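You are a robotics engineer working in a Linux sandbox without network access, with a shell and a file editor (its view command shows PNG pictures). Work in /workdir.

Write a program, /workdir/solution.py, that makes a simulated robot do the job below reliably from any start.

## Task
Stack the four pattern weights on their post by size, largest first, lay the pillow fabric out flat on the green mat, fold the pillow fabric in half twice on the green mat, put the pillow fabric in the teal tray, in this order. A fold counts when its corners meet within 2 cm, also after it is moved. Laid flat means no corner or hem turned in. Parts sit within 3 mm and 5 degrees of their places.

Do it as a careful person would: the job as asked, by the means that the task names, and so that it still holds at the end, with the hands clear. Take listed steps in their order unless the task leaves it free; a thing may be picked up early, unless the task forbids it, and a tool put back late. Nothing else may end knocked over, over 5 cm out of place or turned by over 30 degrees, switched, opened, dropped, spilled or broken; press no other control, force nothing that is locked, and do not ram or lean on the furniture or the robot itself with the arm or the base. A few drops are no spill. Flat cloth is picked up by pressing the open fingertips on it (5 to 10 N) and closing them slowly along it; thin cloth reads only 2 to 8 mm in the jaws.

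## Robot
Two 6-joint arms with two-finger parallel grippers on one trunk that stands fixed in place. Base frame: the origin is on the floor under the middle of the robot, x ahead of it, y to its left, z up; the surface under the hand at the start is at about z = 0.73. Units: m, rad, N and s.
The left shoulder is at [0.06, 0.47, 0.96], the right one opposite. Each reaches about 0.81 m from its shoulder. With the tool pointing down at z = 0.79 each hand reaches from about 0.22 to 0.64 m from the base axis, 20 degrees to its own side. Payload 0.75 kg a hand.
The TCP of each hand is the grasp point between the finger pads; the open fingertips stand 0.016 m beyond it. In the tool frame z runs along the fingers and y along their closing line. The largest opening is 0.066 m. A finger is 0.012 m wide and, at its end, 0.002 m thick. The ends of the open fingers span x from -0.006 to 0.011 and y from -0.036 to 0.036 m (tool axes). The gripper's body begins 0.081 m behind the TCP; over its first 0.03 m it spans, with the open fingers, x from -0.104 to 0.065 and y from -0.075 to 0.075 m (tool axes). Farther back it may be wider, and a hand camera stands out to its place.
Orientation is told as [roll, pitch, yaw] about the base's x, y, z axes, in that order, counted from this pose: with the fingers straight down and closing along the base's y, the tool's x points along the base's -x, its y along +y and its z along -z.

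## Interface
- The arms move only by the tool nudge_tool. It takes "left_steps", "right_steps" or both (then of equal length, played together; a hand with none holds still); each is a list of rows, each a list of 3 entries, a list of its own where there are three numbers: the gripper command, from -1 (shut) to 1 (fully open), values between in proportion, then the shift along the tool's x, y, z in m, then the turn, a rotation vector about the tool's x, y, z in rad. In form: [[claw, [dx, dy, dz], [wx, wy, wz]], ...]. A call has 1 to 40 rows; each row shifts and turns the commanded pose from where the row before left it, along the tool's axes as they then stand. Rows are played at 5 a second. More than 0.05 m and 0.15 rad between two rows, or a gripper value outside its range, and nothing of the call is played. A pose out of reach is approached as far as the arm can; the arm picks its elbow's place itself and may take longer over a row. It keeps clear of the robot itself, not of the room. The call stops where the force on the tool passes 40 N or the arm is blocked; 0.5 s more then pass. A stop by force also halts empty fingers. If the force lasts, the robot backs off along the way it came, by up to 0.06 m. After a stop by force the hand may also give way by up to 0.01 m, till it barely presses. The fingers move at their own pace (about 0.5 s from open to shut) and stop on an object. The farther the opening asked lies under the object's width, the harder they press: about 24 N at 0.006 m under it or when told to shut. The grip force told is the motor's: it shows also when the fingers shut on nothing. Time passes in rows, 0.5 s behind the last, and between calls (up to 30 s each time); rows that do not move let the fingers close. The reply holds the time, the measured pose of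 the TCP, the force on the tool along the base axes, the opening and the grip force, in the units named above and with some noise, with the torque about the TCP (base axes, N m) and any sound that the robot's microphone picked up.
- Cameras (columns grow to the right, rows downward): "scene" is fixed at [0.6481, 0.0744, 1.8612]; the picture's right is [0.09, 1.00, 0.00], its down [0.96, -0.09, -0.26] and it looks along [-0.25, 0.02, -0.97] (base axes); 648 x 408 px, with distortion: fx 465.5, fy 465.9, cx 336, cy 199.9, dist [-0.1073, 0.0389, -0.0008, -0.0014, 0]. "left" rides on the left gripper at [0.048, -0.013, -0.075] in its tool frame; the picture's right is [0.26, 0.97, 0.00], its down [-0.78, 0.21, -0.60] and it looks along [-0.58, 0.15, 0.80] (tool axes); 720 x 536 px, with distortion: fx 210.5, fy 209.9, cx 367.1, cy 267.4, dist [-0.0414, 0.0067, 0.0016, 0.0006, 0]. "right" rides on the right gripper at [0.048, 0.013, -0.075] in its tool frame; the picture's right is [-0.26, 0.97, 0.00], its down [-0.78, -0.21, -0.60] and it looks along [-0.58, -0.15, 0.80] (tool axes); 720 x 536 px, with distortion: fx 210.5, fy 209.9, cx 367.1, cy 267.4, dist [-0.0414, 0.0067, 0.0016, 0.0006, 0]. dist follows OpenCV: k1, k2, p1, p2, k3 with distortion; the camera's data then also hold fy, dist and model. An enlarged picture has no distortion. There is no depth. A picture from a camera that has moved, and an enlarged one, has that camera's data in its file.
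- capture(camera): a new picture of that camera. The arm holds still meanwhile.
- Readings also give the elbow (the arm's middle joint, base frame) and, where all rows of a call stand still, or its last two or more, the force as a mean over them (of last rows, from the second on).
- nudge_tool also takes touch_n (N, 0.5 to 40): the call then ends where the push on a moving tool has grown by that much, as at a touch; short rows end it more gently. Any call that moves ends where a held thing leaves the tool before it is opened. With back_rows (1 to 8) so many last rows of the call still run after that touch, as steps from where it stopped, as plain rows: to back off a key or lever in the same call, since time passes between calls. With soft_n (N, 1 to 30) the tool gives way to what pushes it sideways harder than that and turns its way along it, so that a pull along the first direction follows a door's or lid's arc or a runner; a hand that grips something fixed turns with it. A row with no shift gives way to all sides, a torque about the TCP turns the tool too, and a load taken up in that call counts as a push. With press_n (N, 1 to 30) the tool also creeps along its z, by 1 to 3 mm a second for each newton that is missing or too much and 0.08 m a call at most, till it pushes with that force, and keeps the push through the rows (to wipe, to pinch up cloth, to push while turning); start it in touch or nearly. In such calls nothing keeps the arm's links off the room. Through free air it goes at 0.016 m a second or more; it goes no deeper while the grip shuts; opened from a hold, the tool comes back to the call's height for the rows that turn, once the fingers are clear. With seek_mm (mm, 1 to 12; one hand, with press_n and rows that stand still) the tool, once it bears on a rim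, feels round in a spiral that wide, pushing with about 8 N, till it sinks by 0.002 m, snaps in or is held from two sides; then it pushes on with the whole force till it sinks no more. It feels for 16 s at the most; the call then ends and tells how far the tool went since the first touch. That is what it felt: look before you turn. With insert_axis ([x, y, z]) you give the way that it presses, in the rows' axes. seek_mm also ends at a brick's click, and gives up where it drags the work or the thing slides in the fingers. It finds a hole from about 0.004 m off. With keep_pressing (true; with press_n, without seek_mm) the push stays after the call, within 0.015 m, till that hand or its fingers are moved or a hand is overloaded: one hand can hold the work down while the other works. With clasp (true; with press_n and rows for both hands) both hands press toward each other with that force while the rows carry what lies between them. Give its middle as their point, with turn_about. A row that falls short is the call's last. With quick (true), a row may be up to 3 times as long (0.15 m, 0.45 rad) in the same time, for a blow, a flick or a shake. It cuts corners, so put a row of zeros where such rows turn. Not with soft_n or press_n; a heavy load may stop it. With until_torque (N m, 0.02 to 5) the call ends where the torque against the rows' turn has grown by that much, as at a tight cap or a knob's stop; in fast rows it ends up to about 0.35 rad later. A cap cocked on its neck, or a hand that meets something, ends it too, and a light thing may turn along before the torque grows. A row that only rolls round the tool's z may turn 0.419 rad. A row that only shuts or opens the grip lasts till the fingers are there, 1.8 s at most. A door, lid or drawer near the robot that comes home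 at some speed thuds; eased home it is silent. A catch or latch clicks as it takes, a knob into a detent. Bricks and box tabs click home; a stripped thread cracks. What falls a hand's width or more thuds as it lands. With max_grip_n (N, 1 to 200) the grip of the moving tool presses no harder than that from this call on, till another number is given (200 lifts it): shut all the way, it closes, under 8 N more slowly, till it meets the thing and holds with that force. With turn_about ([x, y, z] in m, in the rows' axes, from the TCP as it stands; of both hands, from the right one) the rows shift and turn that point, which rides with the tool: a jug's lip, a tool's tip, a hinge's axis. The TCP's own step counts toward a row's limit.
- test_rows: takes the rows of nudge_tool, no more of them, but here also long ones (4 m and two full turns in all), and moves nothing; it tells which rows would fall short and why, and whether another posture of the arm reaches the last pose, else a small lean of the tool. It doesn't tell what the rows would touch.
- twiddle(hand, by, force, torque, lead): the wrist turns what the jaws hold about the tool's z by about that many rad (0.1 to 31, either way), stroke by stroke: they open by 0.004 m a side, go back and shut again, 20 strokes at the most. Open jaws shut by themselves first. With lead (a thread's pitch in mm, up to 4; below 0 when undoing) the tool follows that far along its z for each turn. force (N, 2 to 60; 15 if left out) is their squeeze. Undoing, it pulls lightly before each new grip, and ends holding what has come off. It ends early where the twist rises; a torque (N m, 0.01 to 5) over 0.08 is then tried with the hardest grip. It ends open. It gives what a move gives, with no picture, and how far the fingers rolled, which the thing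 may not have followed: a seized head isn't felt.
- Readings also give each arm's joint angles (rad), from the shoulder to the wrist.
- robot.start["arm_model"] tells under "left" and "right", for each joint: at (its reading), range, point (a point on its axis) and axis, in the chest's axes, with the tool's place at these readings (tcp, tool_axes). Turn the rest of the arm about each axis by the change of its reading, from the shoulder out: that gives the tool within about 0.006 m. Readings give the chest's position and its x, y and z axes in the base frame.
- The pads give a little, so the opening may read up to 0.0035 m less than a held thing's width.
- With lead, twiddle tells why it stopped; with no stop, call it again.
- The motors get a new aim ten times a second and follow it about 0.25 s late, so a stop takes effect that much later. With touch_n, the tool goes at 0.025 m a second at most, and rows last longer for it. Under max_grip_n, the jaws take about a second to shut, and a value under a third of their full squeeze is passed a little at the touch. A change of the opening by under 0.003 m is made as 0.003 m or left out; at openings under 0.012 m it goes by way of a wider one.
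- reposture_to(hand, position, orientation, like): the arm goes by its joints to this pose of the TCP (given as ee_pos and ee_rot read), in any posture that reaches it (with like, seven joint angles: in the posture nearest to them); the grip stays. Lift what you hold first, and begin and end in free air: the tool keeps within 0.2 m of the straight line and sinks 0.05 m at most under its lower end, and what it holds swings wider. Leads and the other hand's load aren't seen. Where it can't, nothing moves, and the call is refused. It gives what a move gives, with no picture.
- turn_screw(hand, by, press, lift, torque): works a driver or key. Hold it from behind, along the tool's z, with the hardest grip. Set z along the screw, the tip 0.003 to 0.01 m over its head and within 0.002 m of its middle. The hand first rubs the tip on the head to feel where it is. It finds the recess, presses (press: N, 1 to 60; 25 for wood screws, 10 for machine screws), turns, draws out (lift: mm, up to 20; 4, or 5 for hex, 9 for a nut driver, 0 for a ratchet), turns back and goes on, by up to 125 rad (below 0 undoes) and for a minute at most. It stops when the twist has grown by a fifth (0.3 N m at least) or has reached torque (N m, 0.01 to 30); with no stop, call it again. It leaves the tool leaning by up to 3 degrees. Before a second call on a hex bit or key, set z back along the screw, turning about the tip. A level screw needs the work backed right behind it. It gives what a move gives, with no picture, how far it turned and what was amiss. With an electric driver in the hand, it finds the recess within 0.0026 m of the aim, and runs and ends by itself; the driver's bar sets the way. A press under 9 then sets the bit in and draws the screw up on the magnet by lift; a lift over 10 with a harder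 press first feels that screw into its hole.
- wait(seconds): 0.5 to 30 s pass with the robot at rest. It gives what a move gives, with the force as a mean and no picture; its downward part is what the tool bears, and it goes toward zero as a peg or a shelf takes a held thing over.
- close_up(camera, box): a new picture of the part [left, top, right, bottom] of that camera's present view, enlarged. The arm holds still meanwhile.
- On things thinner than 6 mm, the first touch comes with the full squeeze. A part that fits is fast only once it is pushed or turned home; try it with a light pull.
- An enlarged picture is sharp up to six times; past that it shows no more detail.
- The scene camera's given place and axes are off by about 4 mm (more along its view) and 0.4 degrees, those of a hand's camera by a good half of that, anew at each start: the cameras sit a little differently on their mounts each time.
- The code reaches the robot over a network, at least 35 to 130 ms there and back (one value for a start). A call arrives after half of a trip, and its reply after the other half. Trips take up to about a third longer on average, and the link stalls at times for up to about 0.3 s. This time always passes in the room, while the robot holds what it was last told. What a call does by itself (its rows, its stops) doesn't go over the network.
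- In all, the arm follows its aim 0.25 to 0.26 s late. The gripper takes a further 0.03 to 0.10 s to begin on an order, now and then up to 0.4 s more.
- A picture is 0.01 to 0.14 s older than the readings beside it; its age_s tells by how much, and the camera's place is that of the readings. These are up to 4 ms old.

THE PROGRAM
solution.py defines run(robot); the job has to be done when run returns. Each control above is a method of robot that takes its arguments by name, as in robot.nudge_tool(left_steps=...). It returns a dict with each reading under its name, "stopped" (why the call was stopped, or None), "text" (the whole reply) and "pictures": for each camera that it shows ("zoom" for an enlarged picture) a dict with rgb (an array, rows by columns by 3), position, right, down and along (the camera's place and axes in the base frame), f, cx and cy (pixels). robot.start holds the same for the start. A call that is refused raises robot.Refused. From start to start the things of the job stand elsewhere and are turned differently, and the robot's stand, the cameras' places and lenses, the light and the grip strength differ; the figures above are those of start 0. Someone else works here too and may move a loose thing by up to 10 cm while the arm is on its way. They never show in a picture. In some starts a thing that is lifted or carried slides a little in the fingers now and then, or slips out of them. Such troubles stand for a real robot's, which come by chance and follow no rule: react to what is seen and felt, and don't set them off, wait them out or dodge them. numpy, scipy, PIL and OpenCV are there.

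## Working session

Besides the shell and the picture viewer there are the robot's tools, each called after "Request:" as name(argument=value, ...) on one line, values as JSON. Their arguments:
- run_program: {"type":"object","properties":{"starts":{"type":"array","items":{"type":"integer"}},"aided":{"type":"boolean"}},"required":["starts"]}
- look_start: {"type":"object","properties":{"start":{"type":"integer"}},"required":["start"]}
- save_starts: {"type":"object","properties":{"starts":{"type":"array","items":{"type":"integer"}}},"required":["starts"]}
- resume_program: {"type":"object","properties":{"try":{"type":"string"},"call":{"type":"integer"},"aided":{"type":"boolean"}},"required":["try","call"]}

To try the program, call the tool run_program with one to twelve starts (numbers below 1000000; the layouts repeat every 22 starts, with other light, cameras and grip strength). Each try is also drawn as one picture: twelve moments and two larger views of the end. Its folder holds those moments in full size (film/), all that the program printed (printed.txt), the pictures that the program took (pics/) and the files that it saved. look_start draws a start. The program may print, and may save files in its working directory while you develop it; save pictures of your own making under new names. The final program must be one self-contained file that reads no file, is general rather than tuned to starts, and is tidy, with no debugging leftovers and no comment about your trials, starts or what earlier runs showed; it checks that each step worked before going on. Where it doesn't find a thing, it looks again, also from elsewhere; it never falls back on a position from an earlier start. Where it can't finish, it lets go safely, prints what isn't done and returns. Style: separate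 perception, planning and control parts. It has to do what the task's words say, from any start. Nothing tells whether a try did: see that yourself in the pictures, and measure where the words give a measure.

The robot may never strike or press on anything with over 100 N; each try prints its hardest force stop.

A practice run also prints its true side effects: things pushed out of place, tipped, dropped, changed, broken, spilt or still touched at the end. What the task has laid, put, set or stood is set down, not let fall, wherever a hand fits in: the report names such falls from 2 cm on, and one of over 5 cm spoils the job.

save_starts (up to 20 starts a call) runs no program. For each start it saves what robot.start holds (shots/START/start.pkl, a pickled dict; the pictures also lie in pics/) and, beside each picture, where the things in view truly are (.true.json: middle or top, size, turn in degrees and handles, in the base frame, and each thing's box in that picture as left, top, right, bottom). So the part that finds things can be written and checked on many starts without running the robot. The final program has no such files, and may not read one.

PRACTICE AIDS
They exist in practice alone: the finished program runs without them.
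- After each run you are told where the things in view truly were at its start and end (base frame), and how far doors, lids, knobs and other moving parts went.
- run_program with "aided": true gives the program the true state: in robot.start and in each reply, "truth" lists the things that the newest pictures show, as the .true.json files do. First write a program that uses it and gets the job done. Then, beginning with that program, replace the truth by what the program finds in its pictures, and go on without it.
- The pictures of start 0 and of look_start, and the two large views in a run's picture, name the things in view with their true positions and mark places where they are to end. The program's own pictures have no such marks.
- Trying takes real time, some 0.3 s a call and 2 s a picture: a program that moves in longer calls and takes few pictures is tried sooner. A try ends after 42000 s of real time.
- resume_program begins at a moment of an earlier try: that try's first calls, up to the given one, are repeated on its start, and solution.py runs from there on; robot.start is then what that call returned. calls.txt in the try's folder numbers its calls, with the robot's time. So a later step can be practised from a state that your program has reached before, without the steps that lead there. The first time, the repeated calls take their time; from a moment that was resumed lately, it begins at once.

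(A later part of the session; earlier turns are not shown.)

```bash
cd /workdir; ls; wc -l src/*; cat mk.py
```

```text
cam.py
core.py
cors.py
dev.py
e1.py
e10.py
e11.py
e12.py
e13.py
e14.py
e15.py
e16.py
e17.py
e2.py
e3.py
e4.py
e5.py
e6.py
e7.py
e8.py
e9.py
ed.py
fitm.py
kin.py
ld.py
mk.py
mont.py
pick.py
pics
reg.py
runs
shots
solution.py
src
start0
summ.py
tmp
tops.py
xb.py
xf.py
xlib.py
  127 src/00_head.py
  191 src/10_view.py
  119 src/15_things.py
   86 src/20_fabric_view.py
  115 src/30_arm.py
   59 src/35_reach.py
   26 src/38_weight_plan.py
   76 src/40_fabric_plan.py
  170 src/50_rig.py
   39 src/55_hands.py
   55 src/60_calib.py
  138 src/65_weights.py
   89 src/75_fabric.py
 1290 total
#!/usr/bin/env python3
"""mk.py [experiment.py [run call]] : build solution.py"""
import sys, glob, pickle, base64, zlib, re
src=''.join(open(f).read() for f in sorted(glob.glob('/workdir/src/*.py')))
open('/workdir/core.py','w').write(src+'\ndef log(*a): pass\ndef off_truth(*a): pass\n')
if len(sys.argv)==1:
    out=''.join(l for l in src.splitlines(True) if not l.rstrip().endswith('#dev')).rstrip()+'\n'
else:
    out=src.replace('def run(robot)','def real_run(robot)')+open('/workdir/dev.py').read()+''.join(open(f).read() for f in sys.argv[1].split(','))
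    if len(sys.argv)>2:
        D=[]
        for arg in sys.argv[2:]:
            r,n=arg.split(':'); d=pickle.load(open(f'/workdir/runs/{r}/state.pkl','rb')); n=int(n)
            d['state']=d.pop('states')[n]; d['n']=n; d['name']=r; D.append(d)
        out+='\nSTATE=%r\n'%base64.b64encode(zlib.compress(pickle.dumps(D)))
open('/workdir/solution.py','w').write(out); compile(out,'solution.py','exec')
```

```bash
cd /workdir; cat src/00_head.py src/10_view.py src/15_things.py
```

```text
"""Stack the pattern weights on their post, then spread, fold and put away the pillow fabric.

Parts, in order: geometry, perception (pictures to places), planning (places to
hand poses), control (hand poses to robot calls) and the job that ties them up.

All places are told in the base frame as pinned to the cutting mat: its inch grid
is the target against which the scene camera and both arms are calibrated.
"""
import re
from collections import namedtuple
from itertools import product

import cv2
import numpy as np
from scipy import ndimage
from scipy.optimize import least_squares
from scipy.spatial.transform import Rotation

HANDS = ("left", "right")
SIDE = {"left": 1.0, "right": -1.0}
TABLE_Z = 0.73
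GRID_PITCH = 0.0254
MAT_SIZE = np.array([0.42, 0.52])
FULL_OPENING = 0.066
FINGERTIP = np.array([0.003, 0.0, 0.0155])  # from the TCP, in tool axes
FABRIC_SIZE = np.array([0.31, 0.435])
WEIGHT_DIAMETERS = (0.058, 0.050, 0.042, 0.034)
WEIGHT_THICKNESS = 0.014
WEIGHT_HOLE = 0.011
WEIGHT_UNDER_TIPS = 0.004  # how far a held weight stands out below the fingertips
POST_BASE_DIAMETER = 0.09
POST_BASE_HEIGHT = 0.012
POST_HEIGHT = 0.084
TRAVEL_HEIGHT = 0.125
PINCH_PUSH = 9.0
RELEASE_OPENING = 0.036
HELD_INSET = 0.018  # from a pinched corner to the jaws, along either hem
TOOL_DOWN = np.diag([-1.0, 1.0, -1.0])
UP = np.array([0.0, 0.0, 1.0])


class StepFailed(Exception):
    """A step of the job cannot be completed."""


# ======================================================================== geometry

Pose = namedtuple("Pose", "point axes")


def turn(vector):
    """Rotation matrix of a rotation vector."""
    return cv2.Rodrigues(np.asarray(vector, float))[0]


def turn_vector(matrix):
    return Rotation.from_matrix(matrix).as_rotvec()


def length(vectors):
    return np.linalg.norm(vectors, axis=-1)


def unit(vectors):
    return np.asarray(vectors) / np.maximum(length(vectors), 1e-9)[..., None]


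def bearing(vector):
    return float(np.arctan2(vector[1], vector[0]))


def wrapped(angle):
    return (angle + np.pi) % (2 * np.pi) - np.pi


def heading(angle):
    return np.stack([np.cos(angle), np.sin(angle)], -1)


def leftward(vector):
    """A plane vector turned by a quarter turn."""
    return np.array([-vector[1], vector[0]])


def above(places, height=0.0):
    """Points at a height over the table."""
    places = np.asarray(places, float)[..., :2]
    return np.concatenate([places, np.full_like(places[..., :1], TABLE_Z + height)], -1)


def blend(first, second, share):
    swing = turn_vector(first.axes.T @ second.axes)
    return Pose(first.point + share * (second.point - first.point), first.axes @ turn(share * swing))


class Rectangle(namedtuple("Rectangle", "middle size yaw")):
    """A rectangle on the table; its first axis is the one nearer to the base's x."""

    @classmethod
    def around(cls, places):
        middle, size, degrees = cv2.minAreaRect(np.float32(places[:, :2] * 1000))
        quarters = round(degrees / 90)
        size = size[::-1] if quarters % 2 else size
        return cls(np.array(middle) / 1000, np.array(size) / 1000, np.radians(degrees - 90 * quarters))

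    @property
    def axes(self):
        return np.array([heading(self.yaw), leftward(heading(self.yaw))]).T

    @property
    def corners(self):
        return self.place(np.array([[-1, -1], [1, -1], [1, 1], [-1, 1]]) * self.size / 2)

    def grown(self, margin):
        return self._replace(size=self.size + 2 * margin)

    def place(self, local):
        return self.middle + np.asarray(local) @ self.axes.T

    def local(self, places):
        return (np.asarray(places)[..., :2] - self.middle) @ self.axes

    def depth(self, places):
        """How far places lie inside the outline; negative outside."""
        return (self.size / 2 - np.abs(self.local(places))).min(-1)


# ====================================================================== perception

class View:
    """A picture with the pose and the lens of its camera."""

    def __init__(self, picture):
        self.rgb = np.ascontiguousarray(picture["rgb"], np.uint8)
        axes = np.array([picture["right"], picture["down"], picture["along"]]).T
        self.pose = Pose(np.array(picture["position"], float), turn(turn_vector(axes)))
        self.focal = np.array([picture["f"], picture.get("fy", picture["f"])], float)
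        self.centre = np.array([picture["cx"], picture["cy"]], float)
        self.distortion = np.array(picture.get("dist", np.zeros(5)), float)

    @property
    def size(self):
        return np.array(self.rgb.shape[1::-1])

    def pixels(self, points):
        """Where points show in the picture; far outside it for those out of view."""
        local = (np.asarray(points) - self.pose.point) @ self.pose.axes
        x, y = np.moveaxis(np.clip(local[..., :2] / np.maximum(local[..., 2:], 1e-4), -4, 4), -1, 0)
        k1, k2, p1, p2, k3 = self.distortion
        r = x * x + y * y
        gain = 1 + r * (k1 + r * (k2 + r * k3))
        bent = [x * gain + 2 * p1 * x * y + p2 * (r + 2 * x * x),
                y * gain + 2 * p2 * x * y + p1 * (r + 2 * y * y)]
        return self.centre + self.focal * np.stack(bent, -1)

    def rays(self, pixels):
        lens = np.array([[self.focal[0], 0, self.centre[0]], [0, self.focal[1], self.centre[1]], [0, 0, 1]])
        flat = cv2.undistortPointsIter(np.asarray(pixels, float).reshape(-1, 1, 2), lens, self.distortion,
                                       None, None, (cv2.TERM_CRITERIA_COUNT, 25, 0)).reshape(-1, 2)
        return unit(np.c_[flat, np.ones(len(flat))] @ self.pose.axes.T)

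    def box_around(self, points):
        """The part of the picture that holds these points: left, top, right, bottom."""
        pixels = self.pixels(points)
        low = np.clip(np.floor(pixels.min(0)), 0, self.size - 16)
        high = np.clip(np.ceil(pixels.max(0)), low + 16, self.size)
        return [int(value) for value in (*low, *high)]

    def sample(self, points, image=None):
        """Colours (or another image's values) at a two-way array of points; zero out of view."""
        pixels = np.float32(np.clip(self.pixels(points), -9, 9999))
        return cv2.remap(self.rgb if image is None else image, pixels[..., 0], pixels[..., 1], cv2.INTER_LINEAR)


def hit_level(origin, rays, height=0.0):
    """Where rays meet the level plane at a height over the table."""
    return origin[:2] + rays[:, :2] * ((TABLE_Z + height - origin[2]) / rays[:, 2:])


class TopView:
    """A picture redrawn as a square map of a level plane: rows run along x, columns along y."""

    def __init__(self, view, middle, reach, step, height=0.0):
        self.step = step
        self.origin = np.asarray(middle)[:2] - reach
        count = int(round(2 * reach / step)) + 1
        self.places = self.origin + step * np.moveaxis(np.mgrid[:count, :count], 0, -1)
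        self.rgb = view.sample(above(self.places, height))

    def disc(self, diameter):
        width = 2 * int(round(diameter / self.step / 2)) + 1
        return cv2.getStructuringElement(cv2.MORPH_ELLIPSE, (width, width))

    def opened(self, mask, diameter):
        return cv2.morphologyEx(np.uint8(mask), cv2.MORPH_OPEN, self.disc(diameter)) > 0

    def closed(self, mask, diameter):
        return cv2.morphologyEx(np.uint8(mask), cv2.MORPH_CLOSE, self.disc(diameter)) > 0

    def area(self, mask):
        return np.count_nonzero(mask) * self.step ** 2

    def patches(self, mask, least_area):
        """The mask's connected parts with their holes filled, largest first."""
        labels, _ = ndimage.label(mask)
        areas = np.bincount(labels.ravel())[1:] * self.step ** 2
        return [ndimage.binary_fill_holes(labels == k + 1) for k in np.argsort(-areas) if areas[k] >= least_area]

    def outline(self, mask):
        """Places along the rim of a patch, anticlockwise."""
        rims, _ = cv2.findContours(np.uint8(mask), cv2.RETR_EXTERNAL, cv2.CHAIN_APPROX_NONE)
        return self.origin + self.step * max(rims, key=len)[:, 0, ::-1]


def hue_saturation_value(rgb):
    """Hue in degrees; saturation and value from 0 to 1."""
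    return cv2.split(cv2.cvtColor(cv2.GaussianBlur(np.float32(rgb) / 255, (0, 0), 1.0), cv2.COLOR_RGB2HSV))


def mat_coloured(rgb):
    hue, saturation, value = hue_saturation_value(rgb)
    return (hue > 100) & (hue < 172) & (saturation > 0.1) & (value > 0.14)


def wood_coloured(rgb):
    hue, saturation, value = hue_saturation_value(rgb)
    return (hue > 24) & (hue < 65) & (saturation > 0.08) & (value > 0.45)


def find_mat(view):
    top = TopView(view, (0.5, 0.0), 0.6, 0.002)
    for patch in top.patches(top.opened(top.closed(mat_coloured(top.rgb), 0.006), 0.02), 0.1):
        seen = Rectangle.around(top.outline(patch))
        if np.abs(seen.size - MAT_SIZE).max() < 0.03:
            return seen._replace(size=MAT_SIZE)
    return None


def grid_line_pixels(rgb):
    """Pixels on the middles of the mat's pale lines, and the lines' directions there."""
    on_mat = cv2.morphologyEx(np.uint8(mat_coloured(rgb)), cv2.MORPH_CLOSE, np.ones((3, 3)))
    on_mat = cv2.erode(on_mat, np.ones((9, 9))) > 0
    light = cv2.GaussianBlur(np.log(np.float32(rgb).mean(2) + 10), (0, 0), 1.3)
    dy, dx = np.gradient(light)
    (dxy, dxx), dyy = np.gradient(dx), np.gradient(dy, axis=0)
    crest = np.maximum(np.hypot((dxx - dyy) / 2, dxy) - (dxx + dyy) / 2, 1e-9) * on_mat + 1e-9
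    if on_mat.sum() < 2000:
        return np.zeros((0, 2)), np.zeros((0, 2))
    at = np.nonzero(crest > min(0.008, np.percentile(crest[on_mat], 85)))
    sine, cosine = (cv2.GaussianBlur(part * crest ** 2, (0, 0), 2)[at] for part in (-2 * dxy, dyy - dxx))
    across = heading(np.arctan2(sine, cosine) / 2)
    offset = (dx[at] * across[:, 0] + dy[at] * across[:, 1]) / crest[at]
    keep = np.nonzero(np.abs(offset) < 0.6)[0]
    keep = keep[::len(keep) // 2500 + 1]
    return (np.c_[at[1], at[0]] + across * offset[:, None])[keep], across[keep, ::-1] * [1, -1]


def camera_pose_on_mat(view, mat, far_off=False):
    """The camera's true pose, from the grid in its picture and its rough pose; None if unclear.

    far_off: the rough pose may be wrong by several degrees and by whole cells."""
    pixels, along = grid_line_pixels(view.rgb)
    if len(pixels) < 400:
        return None
    mat_axes = turn(mat.yaw * UP)
    rays = view.rays(pixels) @ mat_axes
    normals = unit(np.cross(rays, view.rays(pixels + along) @ mat_axes))
    swing = np.zeros(3)
    for scale in (0.08, 0.03) if far_off else ():
        swing = least_squares(lambda w: np.abs(normals @ turn(w).T)[:, :2].min(1), swing,
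                              loss="arctan", f_scale=scale).x
    slant = np.abs(normals @ turn(swing).T)[:, :2]
    keep = (slant.min(1) < 0.1) & (rays[:, 2] < -0.45)
    rays, axis = rays[keep], slant[keep].argmax(1)
    if np.bincount(axis, minlength=2).min() < 100:
        return None

    def in_cells(guess):
        places = hit_level(guess[3:], rays @ turn(guess[:3]).T)
        return places[np.arange(len(axis)), axis] / GRID_PITCH - 0.5

    def miss(guess):
        off_line = (in_cells(guess) + 0.5) % 1 - 0.5
        return off_line * GRID_PITCH * rays[:, 2] ** 2 * view.focal[0] / (guess[5] - TABLE_Z)

    def phases(guess):
        waves = np.exp(2j * np.pi * in_cells(guess))
        return np.array([waves[axis == k].mean() for k in (0, 1)])

    rough = mat.local(view.pose.point)
    guess = max((np.r_[swing, rough, view.pose.point[2] + rise] for rise in np.arange(-0.02, 0.02, 0.001)),
                key=lambda option: np.abs(phases(option)).sum())
    guess[3:5] -= np.angle(phases(guess)) / (2 * np.pi) * GRID_PITCH
    for scale in (2.0, 0.7):
        guess = least_squares(miss, guess, loss="arctan", f_scale=scale, x_scale="jac", max_nfev=60).x
    if np.mean(np.abs(miss(guess)) < 0.7) < 0.75 or length(guess[:3]) > 0.25:
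        return None
    axes = mat_axes @ turn(guess[:3]) @ mat_axes.T @ view.pose.axes
    guess[3:5] -= np.round((guess[3:5] - rough) / GRID_PITCH) * GRID_PITCH
    pose = Pose(np.r_[mat.place(guess[3:5]), guess[5]], axes)
    return match_mat_outline(view, mat, pose) if far_off else pose


def match_mat_outline(view, mat, pose):
    """Shift a camera pose by the whole grid cells that make the mat's outline fit its picture."""
    rows, columns = np.mgrid[2:view.size[1]:5, 2:view.size[0]:5].reshape(2, -1)
    rays = view.rays(np.c_[columns, rows]) @ view.pose.axes @ pose.axes.T
    green, wood = (hit_level(pose.point, rays[test(view.rgb)[rows, columns] & (rays[:, 2] < -0.3)])
                   for test in (mat_coloured, wood_coloured))

    def misfit(shift):
        wrong = np.sum(mat.depth(green + shift) < -0.003) + np.sum(mat.depth(wood + shift) > 0.003)
        return wrong + 10 * length(shift) / GRID_PITCH

    shift = min((mat.axes @ cells * GRID_PITCH for cells in product((-1, 0, 1), repeat=2)), key=misfit)
    return Pose(pose.point + np.r_[shift, 0], pose.axes)


class EdgeMap(TopView):
    """A map in which outlines are sought: each place tells how clearly, and which way, an edge runs there."""

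    def __init__(self, view, middle, spread, size, step, height):
        super().__init__(view, middle, spread + size / 2 + 4 * step, step, height)
        light = np.log(cv2.GaussianBlur(np.float32(self.rgb), (0, 0), 1.2) + 25)
        along_x, along_y = np.gradient(light, axis=(0, 1))
        doubled = ((along_x + 1j * along_y) ** 2).sum(-1)
        self.edges = doubled / (np.abs(doubled) + 0.04 * np.sqrt(np.abs(doubled)) + 1e-4)
        self.edges[ndimage.binary_dilation(self.rgb.max(-1) == 0, iterations=4)] = 0
        self.sought = length(self.places - np.asarray(middle)[:2]) <= spread

    def match(self, outline, normals):
        """The place about which an outline fits best, and how well, from 0 to 1."""
        cells = np.round(outline / self.step).astype(int)
        half = np.abs(cells).max()
        stencil = np.zeros((2 * half + 1, 2 * half + 1), complex)
        np.add.at(stencil, tuple((cells + half).T), np.exp(2j * normals) / len(normals))
        scores = sum(cv2.filter2D(np.float32(part(self.edges)), -1, np.float32(part(stencil)))
                     for part in (np.real, np.imag))
        best = np.unravel_index(np.argmax(scores * self.sought), scores.shape)
        around = tuple(slice(max(index - 2, 0), index + 3) for index in best)
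        weights = np.maximum(scores[around] - 0.9 * scores[best], 1e-9)
        return np.average(self.places[around].reshape(-1, 2), axis=0, weights=weights.ravel()), float(scores[best])


def find_disc(view, near, spread, diameters, height, step=0.001):
    """The middle of level, concentric circles near a place, and how well they show."""
    angles = np.tile(np.linspace(0, 2 * np.pi, 720, endpoint=False), len(diameters))
    outline = heading(angles) * np.repeat(diameters, 720)[:, None] / 2
    return EdgeMap(view, near, spread, max(diameters), step, height).match(outline, angles)


def find_rim(view, near, spread, size, height):
    """The rim of a tray or basket near a place, and how well it shows."""
    edges = EdgeMap(view, near, spread, length(size), 0.002, height)
    run = np.linspace(-0.43, 0.43, 100)
    sides = np.concatenate([np.c_[np.full_like(run, side), run] for side in (-0.5, 0.5)])
    outline, normals = np.r_[sides, sides[:, ::-1]] * size, np.repeat([0, np.pi / 2], len(sides))

    def best_of(yaws):
        return max((edges.match(outline @ turn(yaw * UP)[:2, :2].T, normals + yaw) + (yaw,) for yaw in yaws),
                   key=lambda fit: fit[1])

    middle, score, yaw = best_of(best_of(np.arange(-0.78, 0.78, 0.03))[2] + np.arange(-0.02, 0.021, 0.01))
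    return Rectangle(middle, np.array(size), yaw), score


def teal_patch(view):
    """The middle of the largest teal thing on the table."""
    top = TopView(view, (0.5, 0.0), 0.75, 0.003, 0.02)
    hue, saturation, value = hue_saturation_value(top.rgb)
    patches = top.patches(top.closed((hue > 176) & (hue < 215) & (saturation > 0.22) & (value > 0.15), 0.01), 0.004)
    return Rectangle.around(top.outline(max(patches, key=np.sum))).middle if patches else None


def find_weight(view, diameter, near, spread, foot, step=0.0007):
    """The middle of a weight that lies at a height over the table, and how well it shows."""
    return find_disc(view, near, spread, [diameter, diameter, WEIGHT_HOLE], foot + WEIGHT_THICKNESS, step)


def find_post(view, near, spread, step=0.0005):
    middle, score = find_disc(view, near, spread, [POST_BASE_DIAMETER], POST_BASE_HEIGHT, step)
    log('post', middle, round(score, 2), off_truth('weight post', middle))  #dev
    return middle if score > 0.45 else None


Obstacle = namedtuple("Obstacle", "outline height")
Vessel = namedtuple("Vessel", "rim_size wall height floor")
VESSELS = {"teal tray": Vessel((0.197, 0.257), 0.003, 0.04, 0.004),
           "basket": Vessel((0.215, 0.195), 0.005, 0.06, 0.005),
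           "weight tray": Vessel((0.17, 0.15), 0.01, 0.012, 0.007)}


class Table:
    """Where things were last seen."""

    def __init__(self, mat):
        self.mat = mat
        self.post = None
        self.weights = {}
        self.vessels = {}

    @property
    def obstacles(self):
        post = [Obstacle(Rectangle(self.post, np.full(2, width), 0.0), height)
                for width, height in ((0.95 * POST_BASE_DIAMETER, POST_BASE_HEIGHT), (0.05, POST_HEIGHT))]
        return list(self.vessels.values()) + post

    def vessel_at(self, place):
        return next((name for name, vessel in self.vessels.items() if vessel.outline.depth(place) > 0), None)

    def floor_at(self, place):
        name = self.vessel_at(place)
        return VESSELS[name].floor if name else 0.0

    def see_post(self, view):
        near, spread = (self.mat.middle, 0.55) if self.post is None else (self.post, 0.2)
        seen = find_post(view, near, spread, 0.002)
        self.post = self.post if seen is None else seen

    def see_vessel(self, view, name, near, spread=0.12):
        kind = VESSELS[name]
        rim, score = find_rim(view, near, spread, kind.rim_size, kind.height)
        log(name, rim.middle, round(score, 2), off_truth(name, rim.middle))  #dev
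        if score > 0.4:
            self.vessels[name] = Obstacle(rim.grown(kind.wall / 2), kind.height)
        return score > 0.4

    def see_weight(self, view, diameter, near, spread, step=0.0007):
        """Look for a loose weight, in its tray or on the table."""
        middle, score = find_weight(view, diameter, near, spread, self.floor_at(near), step)
        middle, score = find_weight(view, diameter, middle, 0.015, self.floor_at(middle), step)
        log('weight', diameter, middle, round(score, 2), off_truth(diameter, middle))  #dev
        if score > 0.66:
            self.weights[diameter] = middle
        return score > 0.66
```

```bash
cd /workdir; cat src/20_fabric_view.py src/30_arm.py src/35_reach.py src/38_weight_plan.py
```

```text
def tint(rgb):
    """How far colours lie from green toward magenta: about 0 for grey, and the same in light and shade."""
    light = np.log(cv2.GaussianBlur(np.float32(rgb), (0, 0), 1.0) + 12)
    return light @ np.float32([1, -2, 1])


def fabric_patches(top):
    """The parts of a map that show the orange and lavender print, largest first."""
    hue, saturation, value = hue_saturation_value(top.rgb)
    tints = tint(top.rgb)
    orange = (hue > 5) & (hue < 28) & (saturation > 0.4) & (tints > 0.13)
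    if top.area(orange) < 2e-4:
        return []
    bright = value > 0.4 * np.median(value[orange])
    printed = (tints > np.median(tints[orange]) - 0.27) & (bright | (saturation > 0.35))
    printed &= cv2.dilate(np.uint8(orange & bright), top.disc(0.036)) > 0
    return top.patches(top.opened(top.closed(printed, 0.003), 0.003), 4e-4)


Tip = namedtuple("Tip", "place inward angle")


class Silhouette:
    """The fabric's outline on the table."""

    SPACING = 0.002

    def __init__(self, top, patch):
        self.area = top.area(patch)
        self.middle = top.places[patch].mean(0)
        rim = ndimage.gaussian_filter1d(top.outline(patch), 1.5, axis=0, mode="wrap")
        run = np.r_[0, np.cumsum(length(np.diff(rim, axis=0)))]
        self.rim = np.stack([np.interp(np.arange(0, run[-1], self.SPACING), run, part) for part in rim.T], -1)
        self.box = Rectangle.around(self.rim)

    def depth(self, place):
        """How far a place lies inside the outline; negative outside."""
        return cv2.pointPolygonTest(np.float32(self.rim), (float(place[0]), float(place[1])), True)

    def stretch(self, place, distance):
        """The rim from a place on for some way: anticlockwise, or back if the distance is negative."""
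        steps = np.arange(int(abs(distance) / self.SPACING) + 1) * int(np.sign(distance))
        return self.rim[(np.argmin(length(self.rim - place)) + steps) % len(self.rim)]

    def tip_at(self, place):
        ahead, behind = (unit(self.stretch(place, way)[-1] - place) for way in (0.045, -0.045))
        angle = (bearing(behind) - bearing(ahead)) % (2 * np.pi)
        return Tip(place, heading(bearing(ahead) + angle / 2), angle)

    def tip_toward(self, direction):
        return self.tip_at(self.rim[np.argmax(self.rim @ direction)])

    def tips(self):
        """The outline's pointed places, anticlockwise."""
        angles = np.array([self.tip_at(place).angle for place in self.rim])
        sharpest = angles == ndimage.minimum_filter1d(angles, 31, mode="wrap")
        return [self.tip_at(place) for place in self.rim[sharpest & (angles < 2.3)]]

    def corners(self):
        """The four outermost tips: near right, far right, far left, near left."""
        return [self.tip_toward(self.box.axes @ np.sign(self.box.local(corner))) for corner in self.box.corners]

    def bulge(self, first, second):
        """How far the rim strays from the straight line between two places on it, anticlockwise."""
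        chord = second - first
        return np.abs((self.stretch(first, length(chord)) - first) @ leftward(unit(chord))).max()


def tip_near(view, tip):
    """A tip of the fabric as a closer picture shows it; None if it is gone."""
    top = TopView(view, tip.place, 0.13, 0.001, 0.002)
    patches = fabric_patches(top)
    if not patches:
        return None
    seen = Silhouette(top, patches[0])
    near = seen.rim[length(seen.rim - tip.place) < 0.022]
    return tip._replace(place=near[np.argmin(near @ tip.inward)]) if len(near) else None


def fabric_middle(view):
    """Roughly where the fabric lies, anywhere on the table."""
    top = TopView(view, (0.5, 0.0), 0.75, 0.002, 0.02)
    patches = [patch for patch in fabric_patches(top) if top.area(patch) > 0.004]
    return top.places[patches[0]].mean(0) if patches else None


# ======================================================================== planning

class ArmModel:
    """One arm's kinematics, both as its motors read and as it truly stands."""

    JOINTS = [0, 1, 3, 4, 5, 6]
    LEAST_ELBOW_BEND = 0.45
    # Expected size of each error: joint zeros, sag per lever, base shift and turn, camera shift and turn.
    ERROR_SIZES = np.repeat([0.015, 0.05, 0.02, 0.01, 0.015, 0.002, 0.003], [3, 3, 6, 3, 3, 3, 3])

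    def __init__(self, told, chest):
        self.zero = np.array(told["at"])[self.JOINTS]
        self.limits = np.array(told["range"])[self.JOINTS].T + [[0.025], [-0.025]]
        self.limits[0, 2] = self.LEAST_ELBOW_BEND
        self.pivots = chest.point + np.array(told["point"])[self.JOINTS] @ chest.axes.T
        self.spindles = unit(np.array(told["axis"])[self.JOINTS] @ chest.axes.T)
        self.tool = Pose(chest.point + chest.axes @ told["tcp"],
                         turn(turn_vector(chest.axes @ np.array(told["tool_axes"]).T)))
        self.shoulder = self.pivots[1]
        self.hand_length = length(self.tool.point - self.pivots[4]) + FINGERTIP[2]
        self.errors = np.zeros(len(self.ERROR_SIZES))
        self.mount = None
        self.sightings = []

    def chain(self, angles):
        """The TCP as the motors read it, with each joint's pivot and axis."""
        axes, shift, pivots, spindles = np.eye(3), np.zeros(3), [], []
        for pivot, spindle, angle in zip(self.pivots, self.spindles, angles - self.zero):
            pivots.append(axes @ pivot + shift)
            spindles.append(axes @ spindle)
            axes = axes @ turn(spindle * angle)
            shift = pivots[-1] - axes @ pivot
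        return Pose(axes @ self.tool.point + shift, axes @ self.tool.axes), np.array(pivots), np.array(spindles)

    def read_pose(self, angles):
        return self.chain(angles)[0]

    def tip_pose(self, angles, errors=None):
        """The true pose of the point between the fingertips."""
        errors = self.errors if errors is None else errors
        tool, pivots, spindles = self.chain(angles)
        arms = (tool.point + pivots[4]) / 2 - pivots
        levers = spindles[:, 1] * arms[:, 0] - spindles[:, 0] * arms[:, 1]
        tool = self.read_pose(angles + errors[:6] + errors[6:12] * levers)
        base = turn(errors[15:18])
        tip = tool.point + tool.axes @ FINGERTIP
        return Pose(self.shoulder + errors[12:15] + base @ (tip - self.shoulder), base @ tool.axes)

    def camera_pose(self, angles, errors=None):
        errors = self.errors if errors is None else errors
        tip = self.tip_pose(angles, errors)
        return Pose(tip.point + tip.axes @ (self.mount.point + errors[18:21]),
                    tip.axes @ turn(errors[21:]) @ self.mount.axes)

    def calibrate(self, angles, camera):
        """Add one true pose of the hand's camera, and fit the errors to all poses so far."""
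        self.sightings.append((angles, camera))

        def misfit(scaled):
            parts = [scaled]
            for posture, seen in self.sightings:
                model = self.camera_pose(posture, scaled * self.ERROR_SIZES)
                miss = np.r_[(model.point - seen.point) / 3e-4, turn_vector(model.axes @ seen.axes.T) / 1e-3]
                parts.append(miss / (1 + miss @ miss / 25) ** 0.25)
            return np.concatenate(parts)

        fit = least_squares(misfit, self.errors / self.ERROR_SIZES, method="lm", ftol=1e-4)
        self.errors = fit.x * self.ERROR_SIZES

    def solve(self, goal, seed, forward=None, ease=0.004):
        """Joint angles near the seed that bring the fingertips to a pose, and how far they miss it.

        The ease trades a little of the hand's lean for a quiet forearm where the wrist is straight."""
        forward = forward or self.tip_pose
        angles = np.array(seed, float)
        weights = np.repeat([1.0, 0.1], 3)
        roll = ease * np.eye(6)[3]
        for _ in range(40):
            pose = forward(angles)
            miss = weights * np.r_[goal.point - pose.point, turn_vector(goal.axes @ pose.axes.T)]
            _, pivots, spindles = self.chain(angles)
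            slopes = np.vstack([weights[:, None] * np.c_[np.cross(spindles, pose.point - pivots), spindles].T, roll])
            for _ in range(2):
                step = np.linalg.solve(slopes.T @ slopes + 1e-5 * np.eye(6), slopes.T @ np.r_[miss, -roll @ angles])
                slopes[:, np.where(step > 0, angles >= self.limits[1], angles <= self.limits[0])] = 0
            moved = np.clip(angles + step * min(1, 0.4 / max(np.abs(step).max(), 1e-9)), *self.limits)
            if np.abs(moved - angles).max() < 1e-4:
                break
            angles = moved
        return angles, float(length(miss))

    def overreach(self, point, axes):
        """By how much the wrist would have to go beyond its reach."""
        lowest = self.limits[1, 1] - 0.025
        stretched = [(lowest, bend) for bend in np.linspace(1.7, 0.7, 6)] + [(lowest - k / 6, 0.7) for k in range(1, 8)]
        tips = [self.tip_pose(np.array([bearing(self.outward(point)), lift, bend, 0, 0.5, 0])) for lift, bend in stretched]
        farthest = np.array([tip.point - self.hand_length * tip.axes[:, 2] for tip in tips]) - self.shoulder
        wrist = point - self.hand_length * axes[..., 2] - self.shoulder
        return length(wrist[..., :2]) - np.interp(wrist[..., 2], farthest[:, 2], length(farthest[:, :2]))

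    def within(self, place, radius):
        """A place, drawn in toward the shoulder if it lies farther out than a radius."""
        return self.shoulder[:2] + self.outward(place) * min(radius, length(place[:2] - self.shoulder[:2]))

    def outward(self, place):
        return unit(np.asarray(place)[:2] - self.shoulder[:2])


def hand_axes(facing, lean=0.0, toward=None):
    """Tool axes for a hand that points down, its camera looking along `facing` and its jaws across
    that; the fingers then lean by an angle toward `toward` (by default, the way that it faces)."""
    toward = facing if toward is None else toward
    return turn(-lean * np.r_[leftward(unit(toward)), 0]) @ turn(bearing(facing) * UP) @ TOOL_DOWN


def hand_shape(opening):
    """Points on the outside of a hand, from the point between its fingertips, in tool axes."""
    halves = [(0.005 + 0.38 * back, opening / 2 + 0.002 + 0.42 * back, back) for back in np.linspace(0, 0.063, 8)]
    halves += [(0.022, 0.076, 0.09), (0.022, 0.05, 0.09), (0.0, 0.076, 0.09), (0.035, 0.035, 0.19)]
    points = [(a * x, b * y, -back) for x, y, back in halves for a, b in product((-1, 1), repeat=2)]
    camera_and_mount = [(0.04, 0.089), (0.06, 0.089), (-0.075, 0.122), (-0.105, 0.11), (-0.118, 0.135)]
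    return np.array(points + [(x, y, -back) for x, back in camera_and_mount for y in (-0.024, 0, 0.024)])


def clearance(obstacles, points, inside=None):
    """How far points lie from the nearest obstacle; the one given as `inside` is hollow."""
    least = np.full(points.shape[:-1], 1.0)
    for obstacle in obstacles:
        aside = obstacle.outline.depth(points) * (1 if obstacle is inside else -1)
        least = np.minimum(least, np.maximum(aside, points[..., 2] - TABLE_Z - obstacle.height))
    return least


def hand_pose(arm, point, facing=None, obstacles=(), opening=0.0, twist=0.0, level=False, inside=None, lean=(0, 0)):
    """The pose that gets the fingertips to a point clear of obstacles, as upright and as nearly
    facing a given way as can be; also what that costs, which is over 10 if it cannot be done.

    twist: how far the hand may be turned from that way.  level: both fingertips at one height.
    lean: the way that the fingers had best point, as long as their angle from upright."""
    outward = arm.outward(point)
    wanted = bearing(outward if facing is None else facing)
    leans = np.arange(-0.6, 1.5, 0.06)
    turns, ahead, aside = (part.ravel() for part in np.meshgrid(
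        np.linspace(-twist, twist, 1 + 2 * int(twist / 0.1)), leans, [0.0] if level else np.linspace(-0.48, 0.48, 9)))
    toward = heading(wanted + turns) if level else outward[None]
    toward = toward * np.where(toward @ outward < 0, -1, 1)[:, None]
    tilts = ahead[:, None] * toward[:, ::-1] * [1, -1] + aside[:, None] * toward
    axes = (Rotation.from_rotvec(np.c_[tilts, np.zeros(len(tilts))])
            * Rotation.from_rotvec((wanted + turns)[:, None] * UP)).as_matrix() @ TOOL_DOWN
    shape = hand_shape(opening)
    body = point + shape @ axes.transpose(0, 2, 1)
    over_table = (body[..., 2] - TABLE_Z)[:, shape[:, 2] < -0.05].min(1)
    gap = np.minimum(clearance(obstacles, body, inside).min(1), over_table)
    short = arm.overreach(point, axes)
    cost = (turns ** 2 + length(tilts + leftward(lean)) ** 2 + 6000 * np.maximum(0.018 - gap, 0) ** 2
            + 10 * (gap < 0) + (short > 0) * (20 + 1000 * short))
    best = np.argmin(cost)
    return Pose(np.asarray(point, float), axes[best]), cost[best]


def reaching(arm, point, facing=None):
    """An easy pose in free air."""
    return hand_pose(arm, point, facing)[0]


def facing_of(pose):
    """The way that a hand would face if it were stood upright."""
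    return unit(leftward(-pose.axes[:2, 1]) - pose.axes[:2, 0])


def raised(pose, height):
    return Pose(pose.point + height * UP, pose.axes)


def plan_threading(arm, post):
    """The hand's axes for sliding a weight down the post."""
    pose, cost = hand_pose(arm, above(post + 0.015 * arm.outward(post), POST_BASE_HEIGHT), level=True)
    if cost > 10:
        raise StepFailed("the post is out of reach")
    return pose.axes


def plan_weight_grasp(arm, table, diameter, opening):
    """The pose that takes a weight, leaning as it will at the post, with the fingers clear of its neighbours."""
    place = table.weights[diameter]
    point = above(place, table.floor_at(place) + WEIGHT_UNDER_TIPS)
    at_post = plan_threading(arm, table.post)
    fingers = np.array([(x, side * (opening / 2 + 0.006), 0) for x in (-0.009, 0, 0.009) for side in (-1, 1)])
    inside = table.vessels.get(table.vessel_at(place))

    def cost(twist):
        axes = turn(twist * UP) @ at_post
        gaps = [length((point + fingers @ axes.T)[:, :2] - middle).min() - other / 2
                for other, middle in table.weights.items() if other < diameter]
        gaps.append(clearance(table.obstacles, point + hand_shape(opening) @ axes.T, inside).min())
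        return 0.001 * abs(twist) - min(0.008, *gaps) + max(arm.overreach(point, axes), 0)

    return Pose(point, turn(min(np.arange(-1.7, 1.7, 0.1), key=cost) * UP) @ at_post)
```

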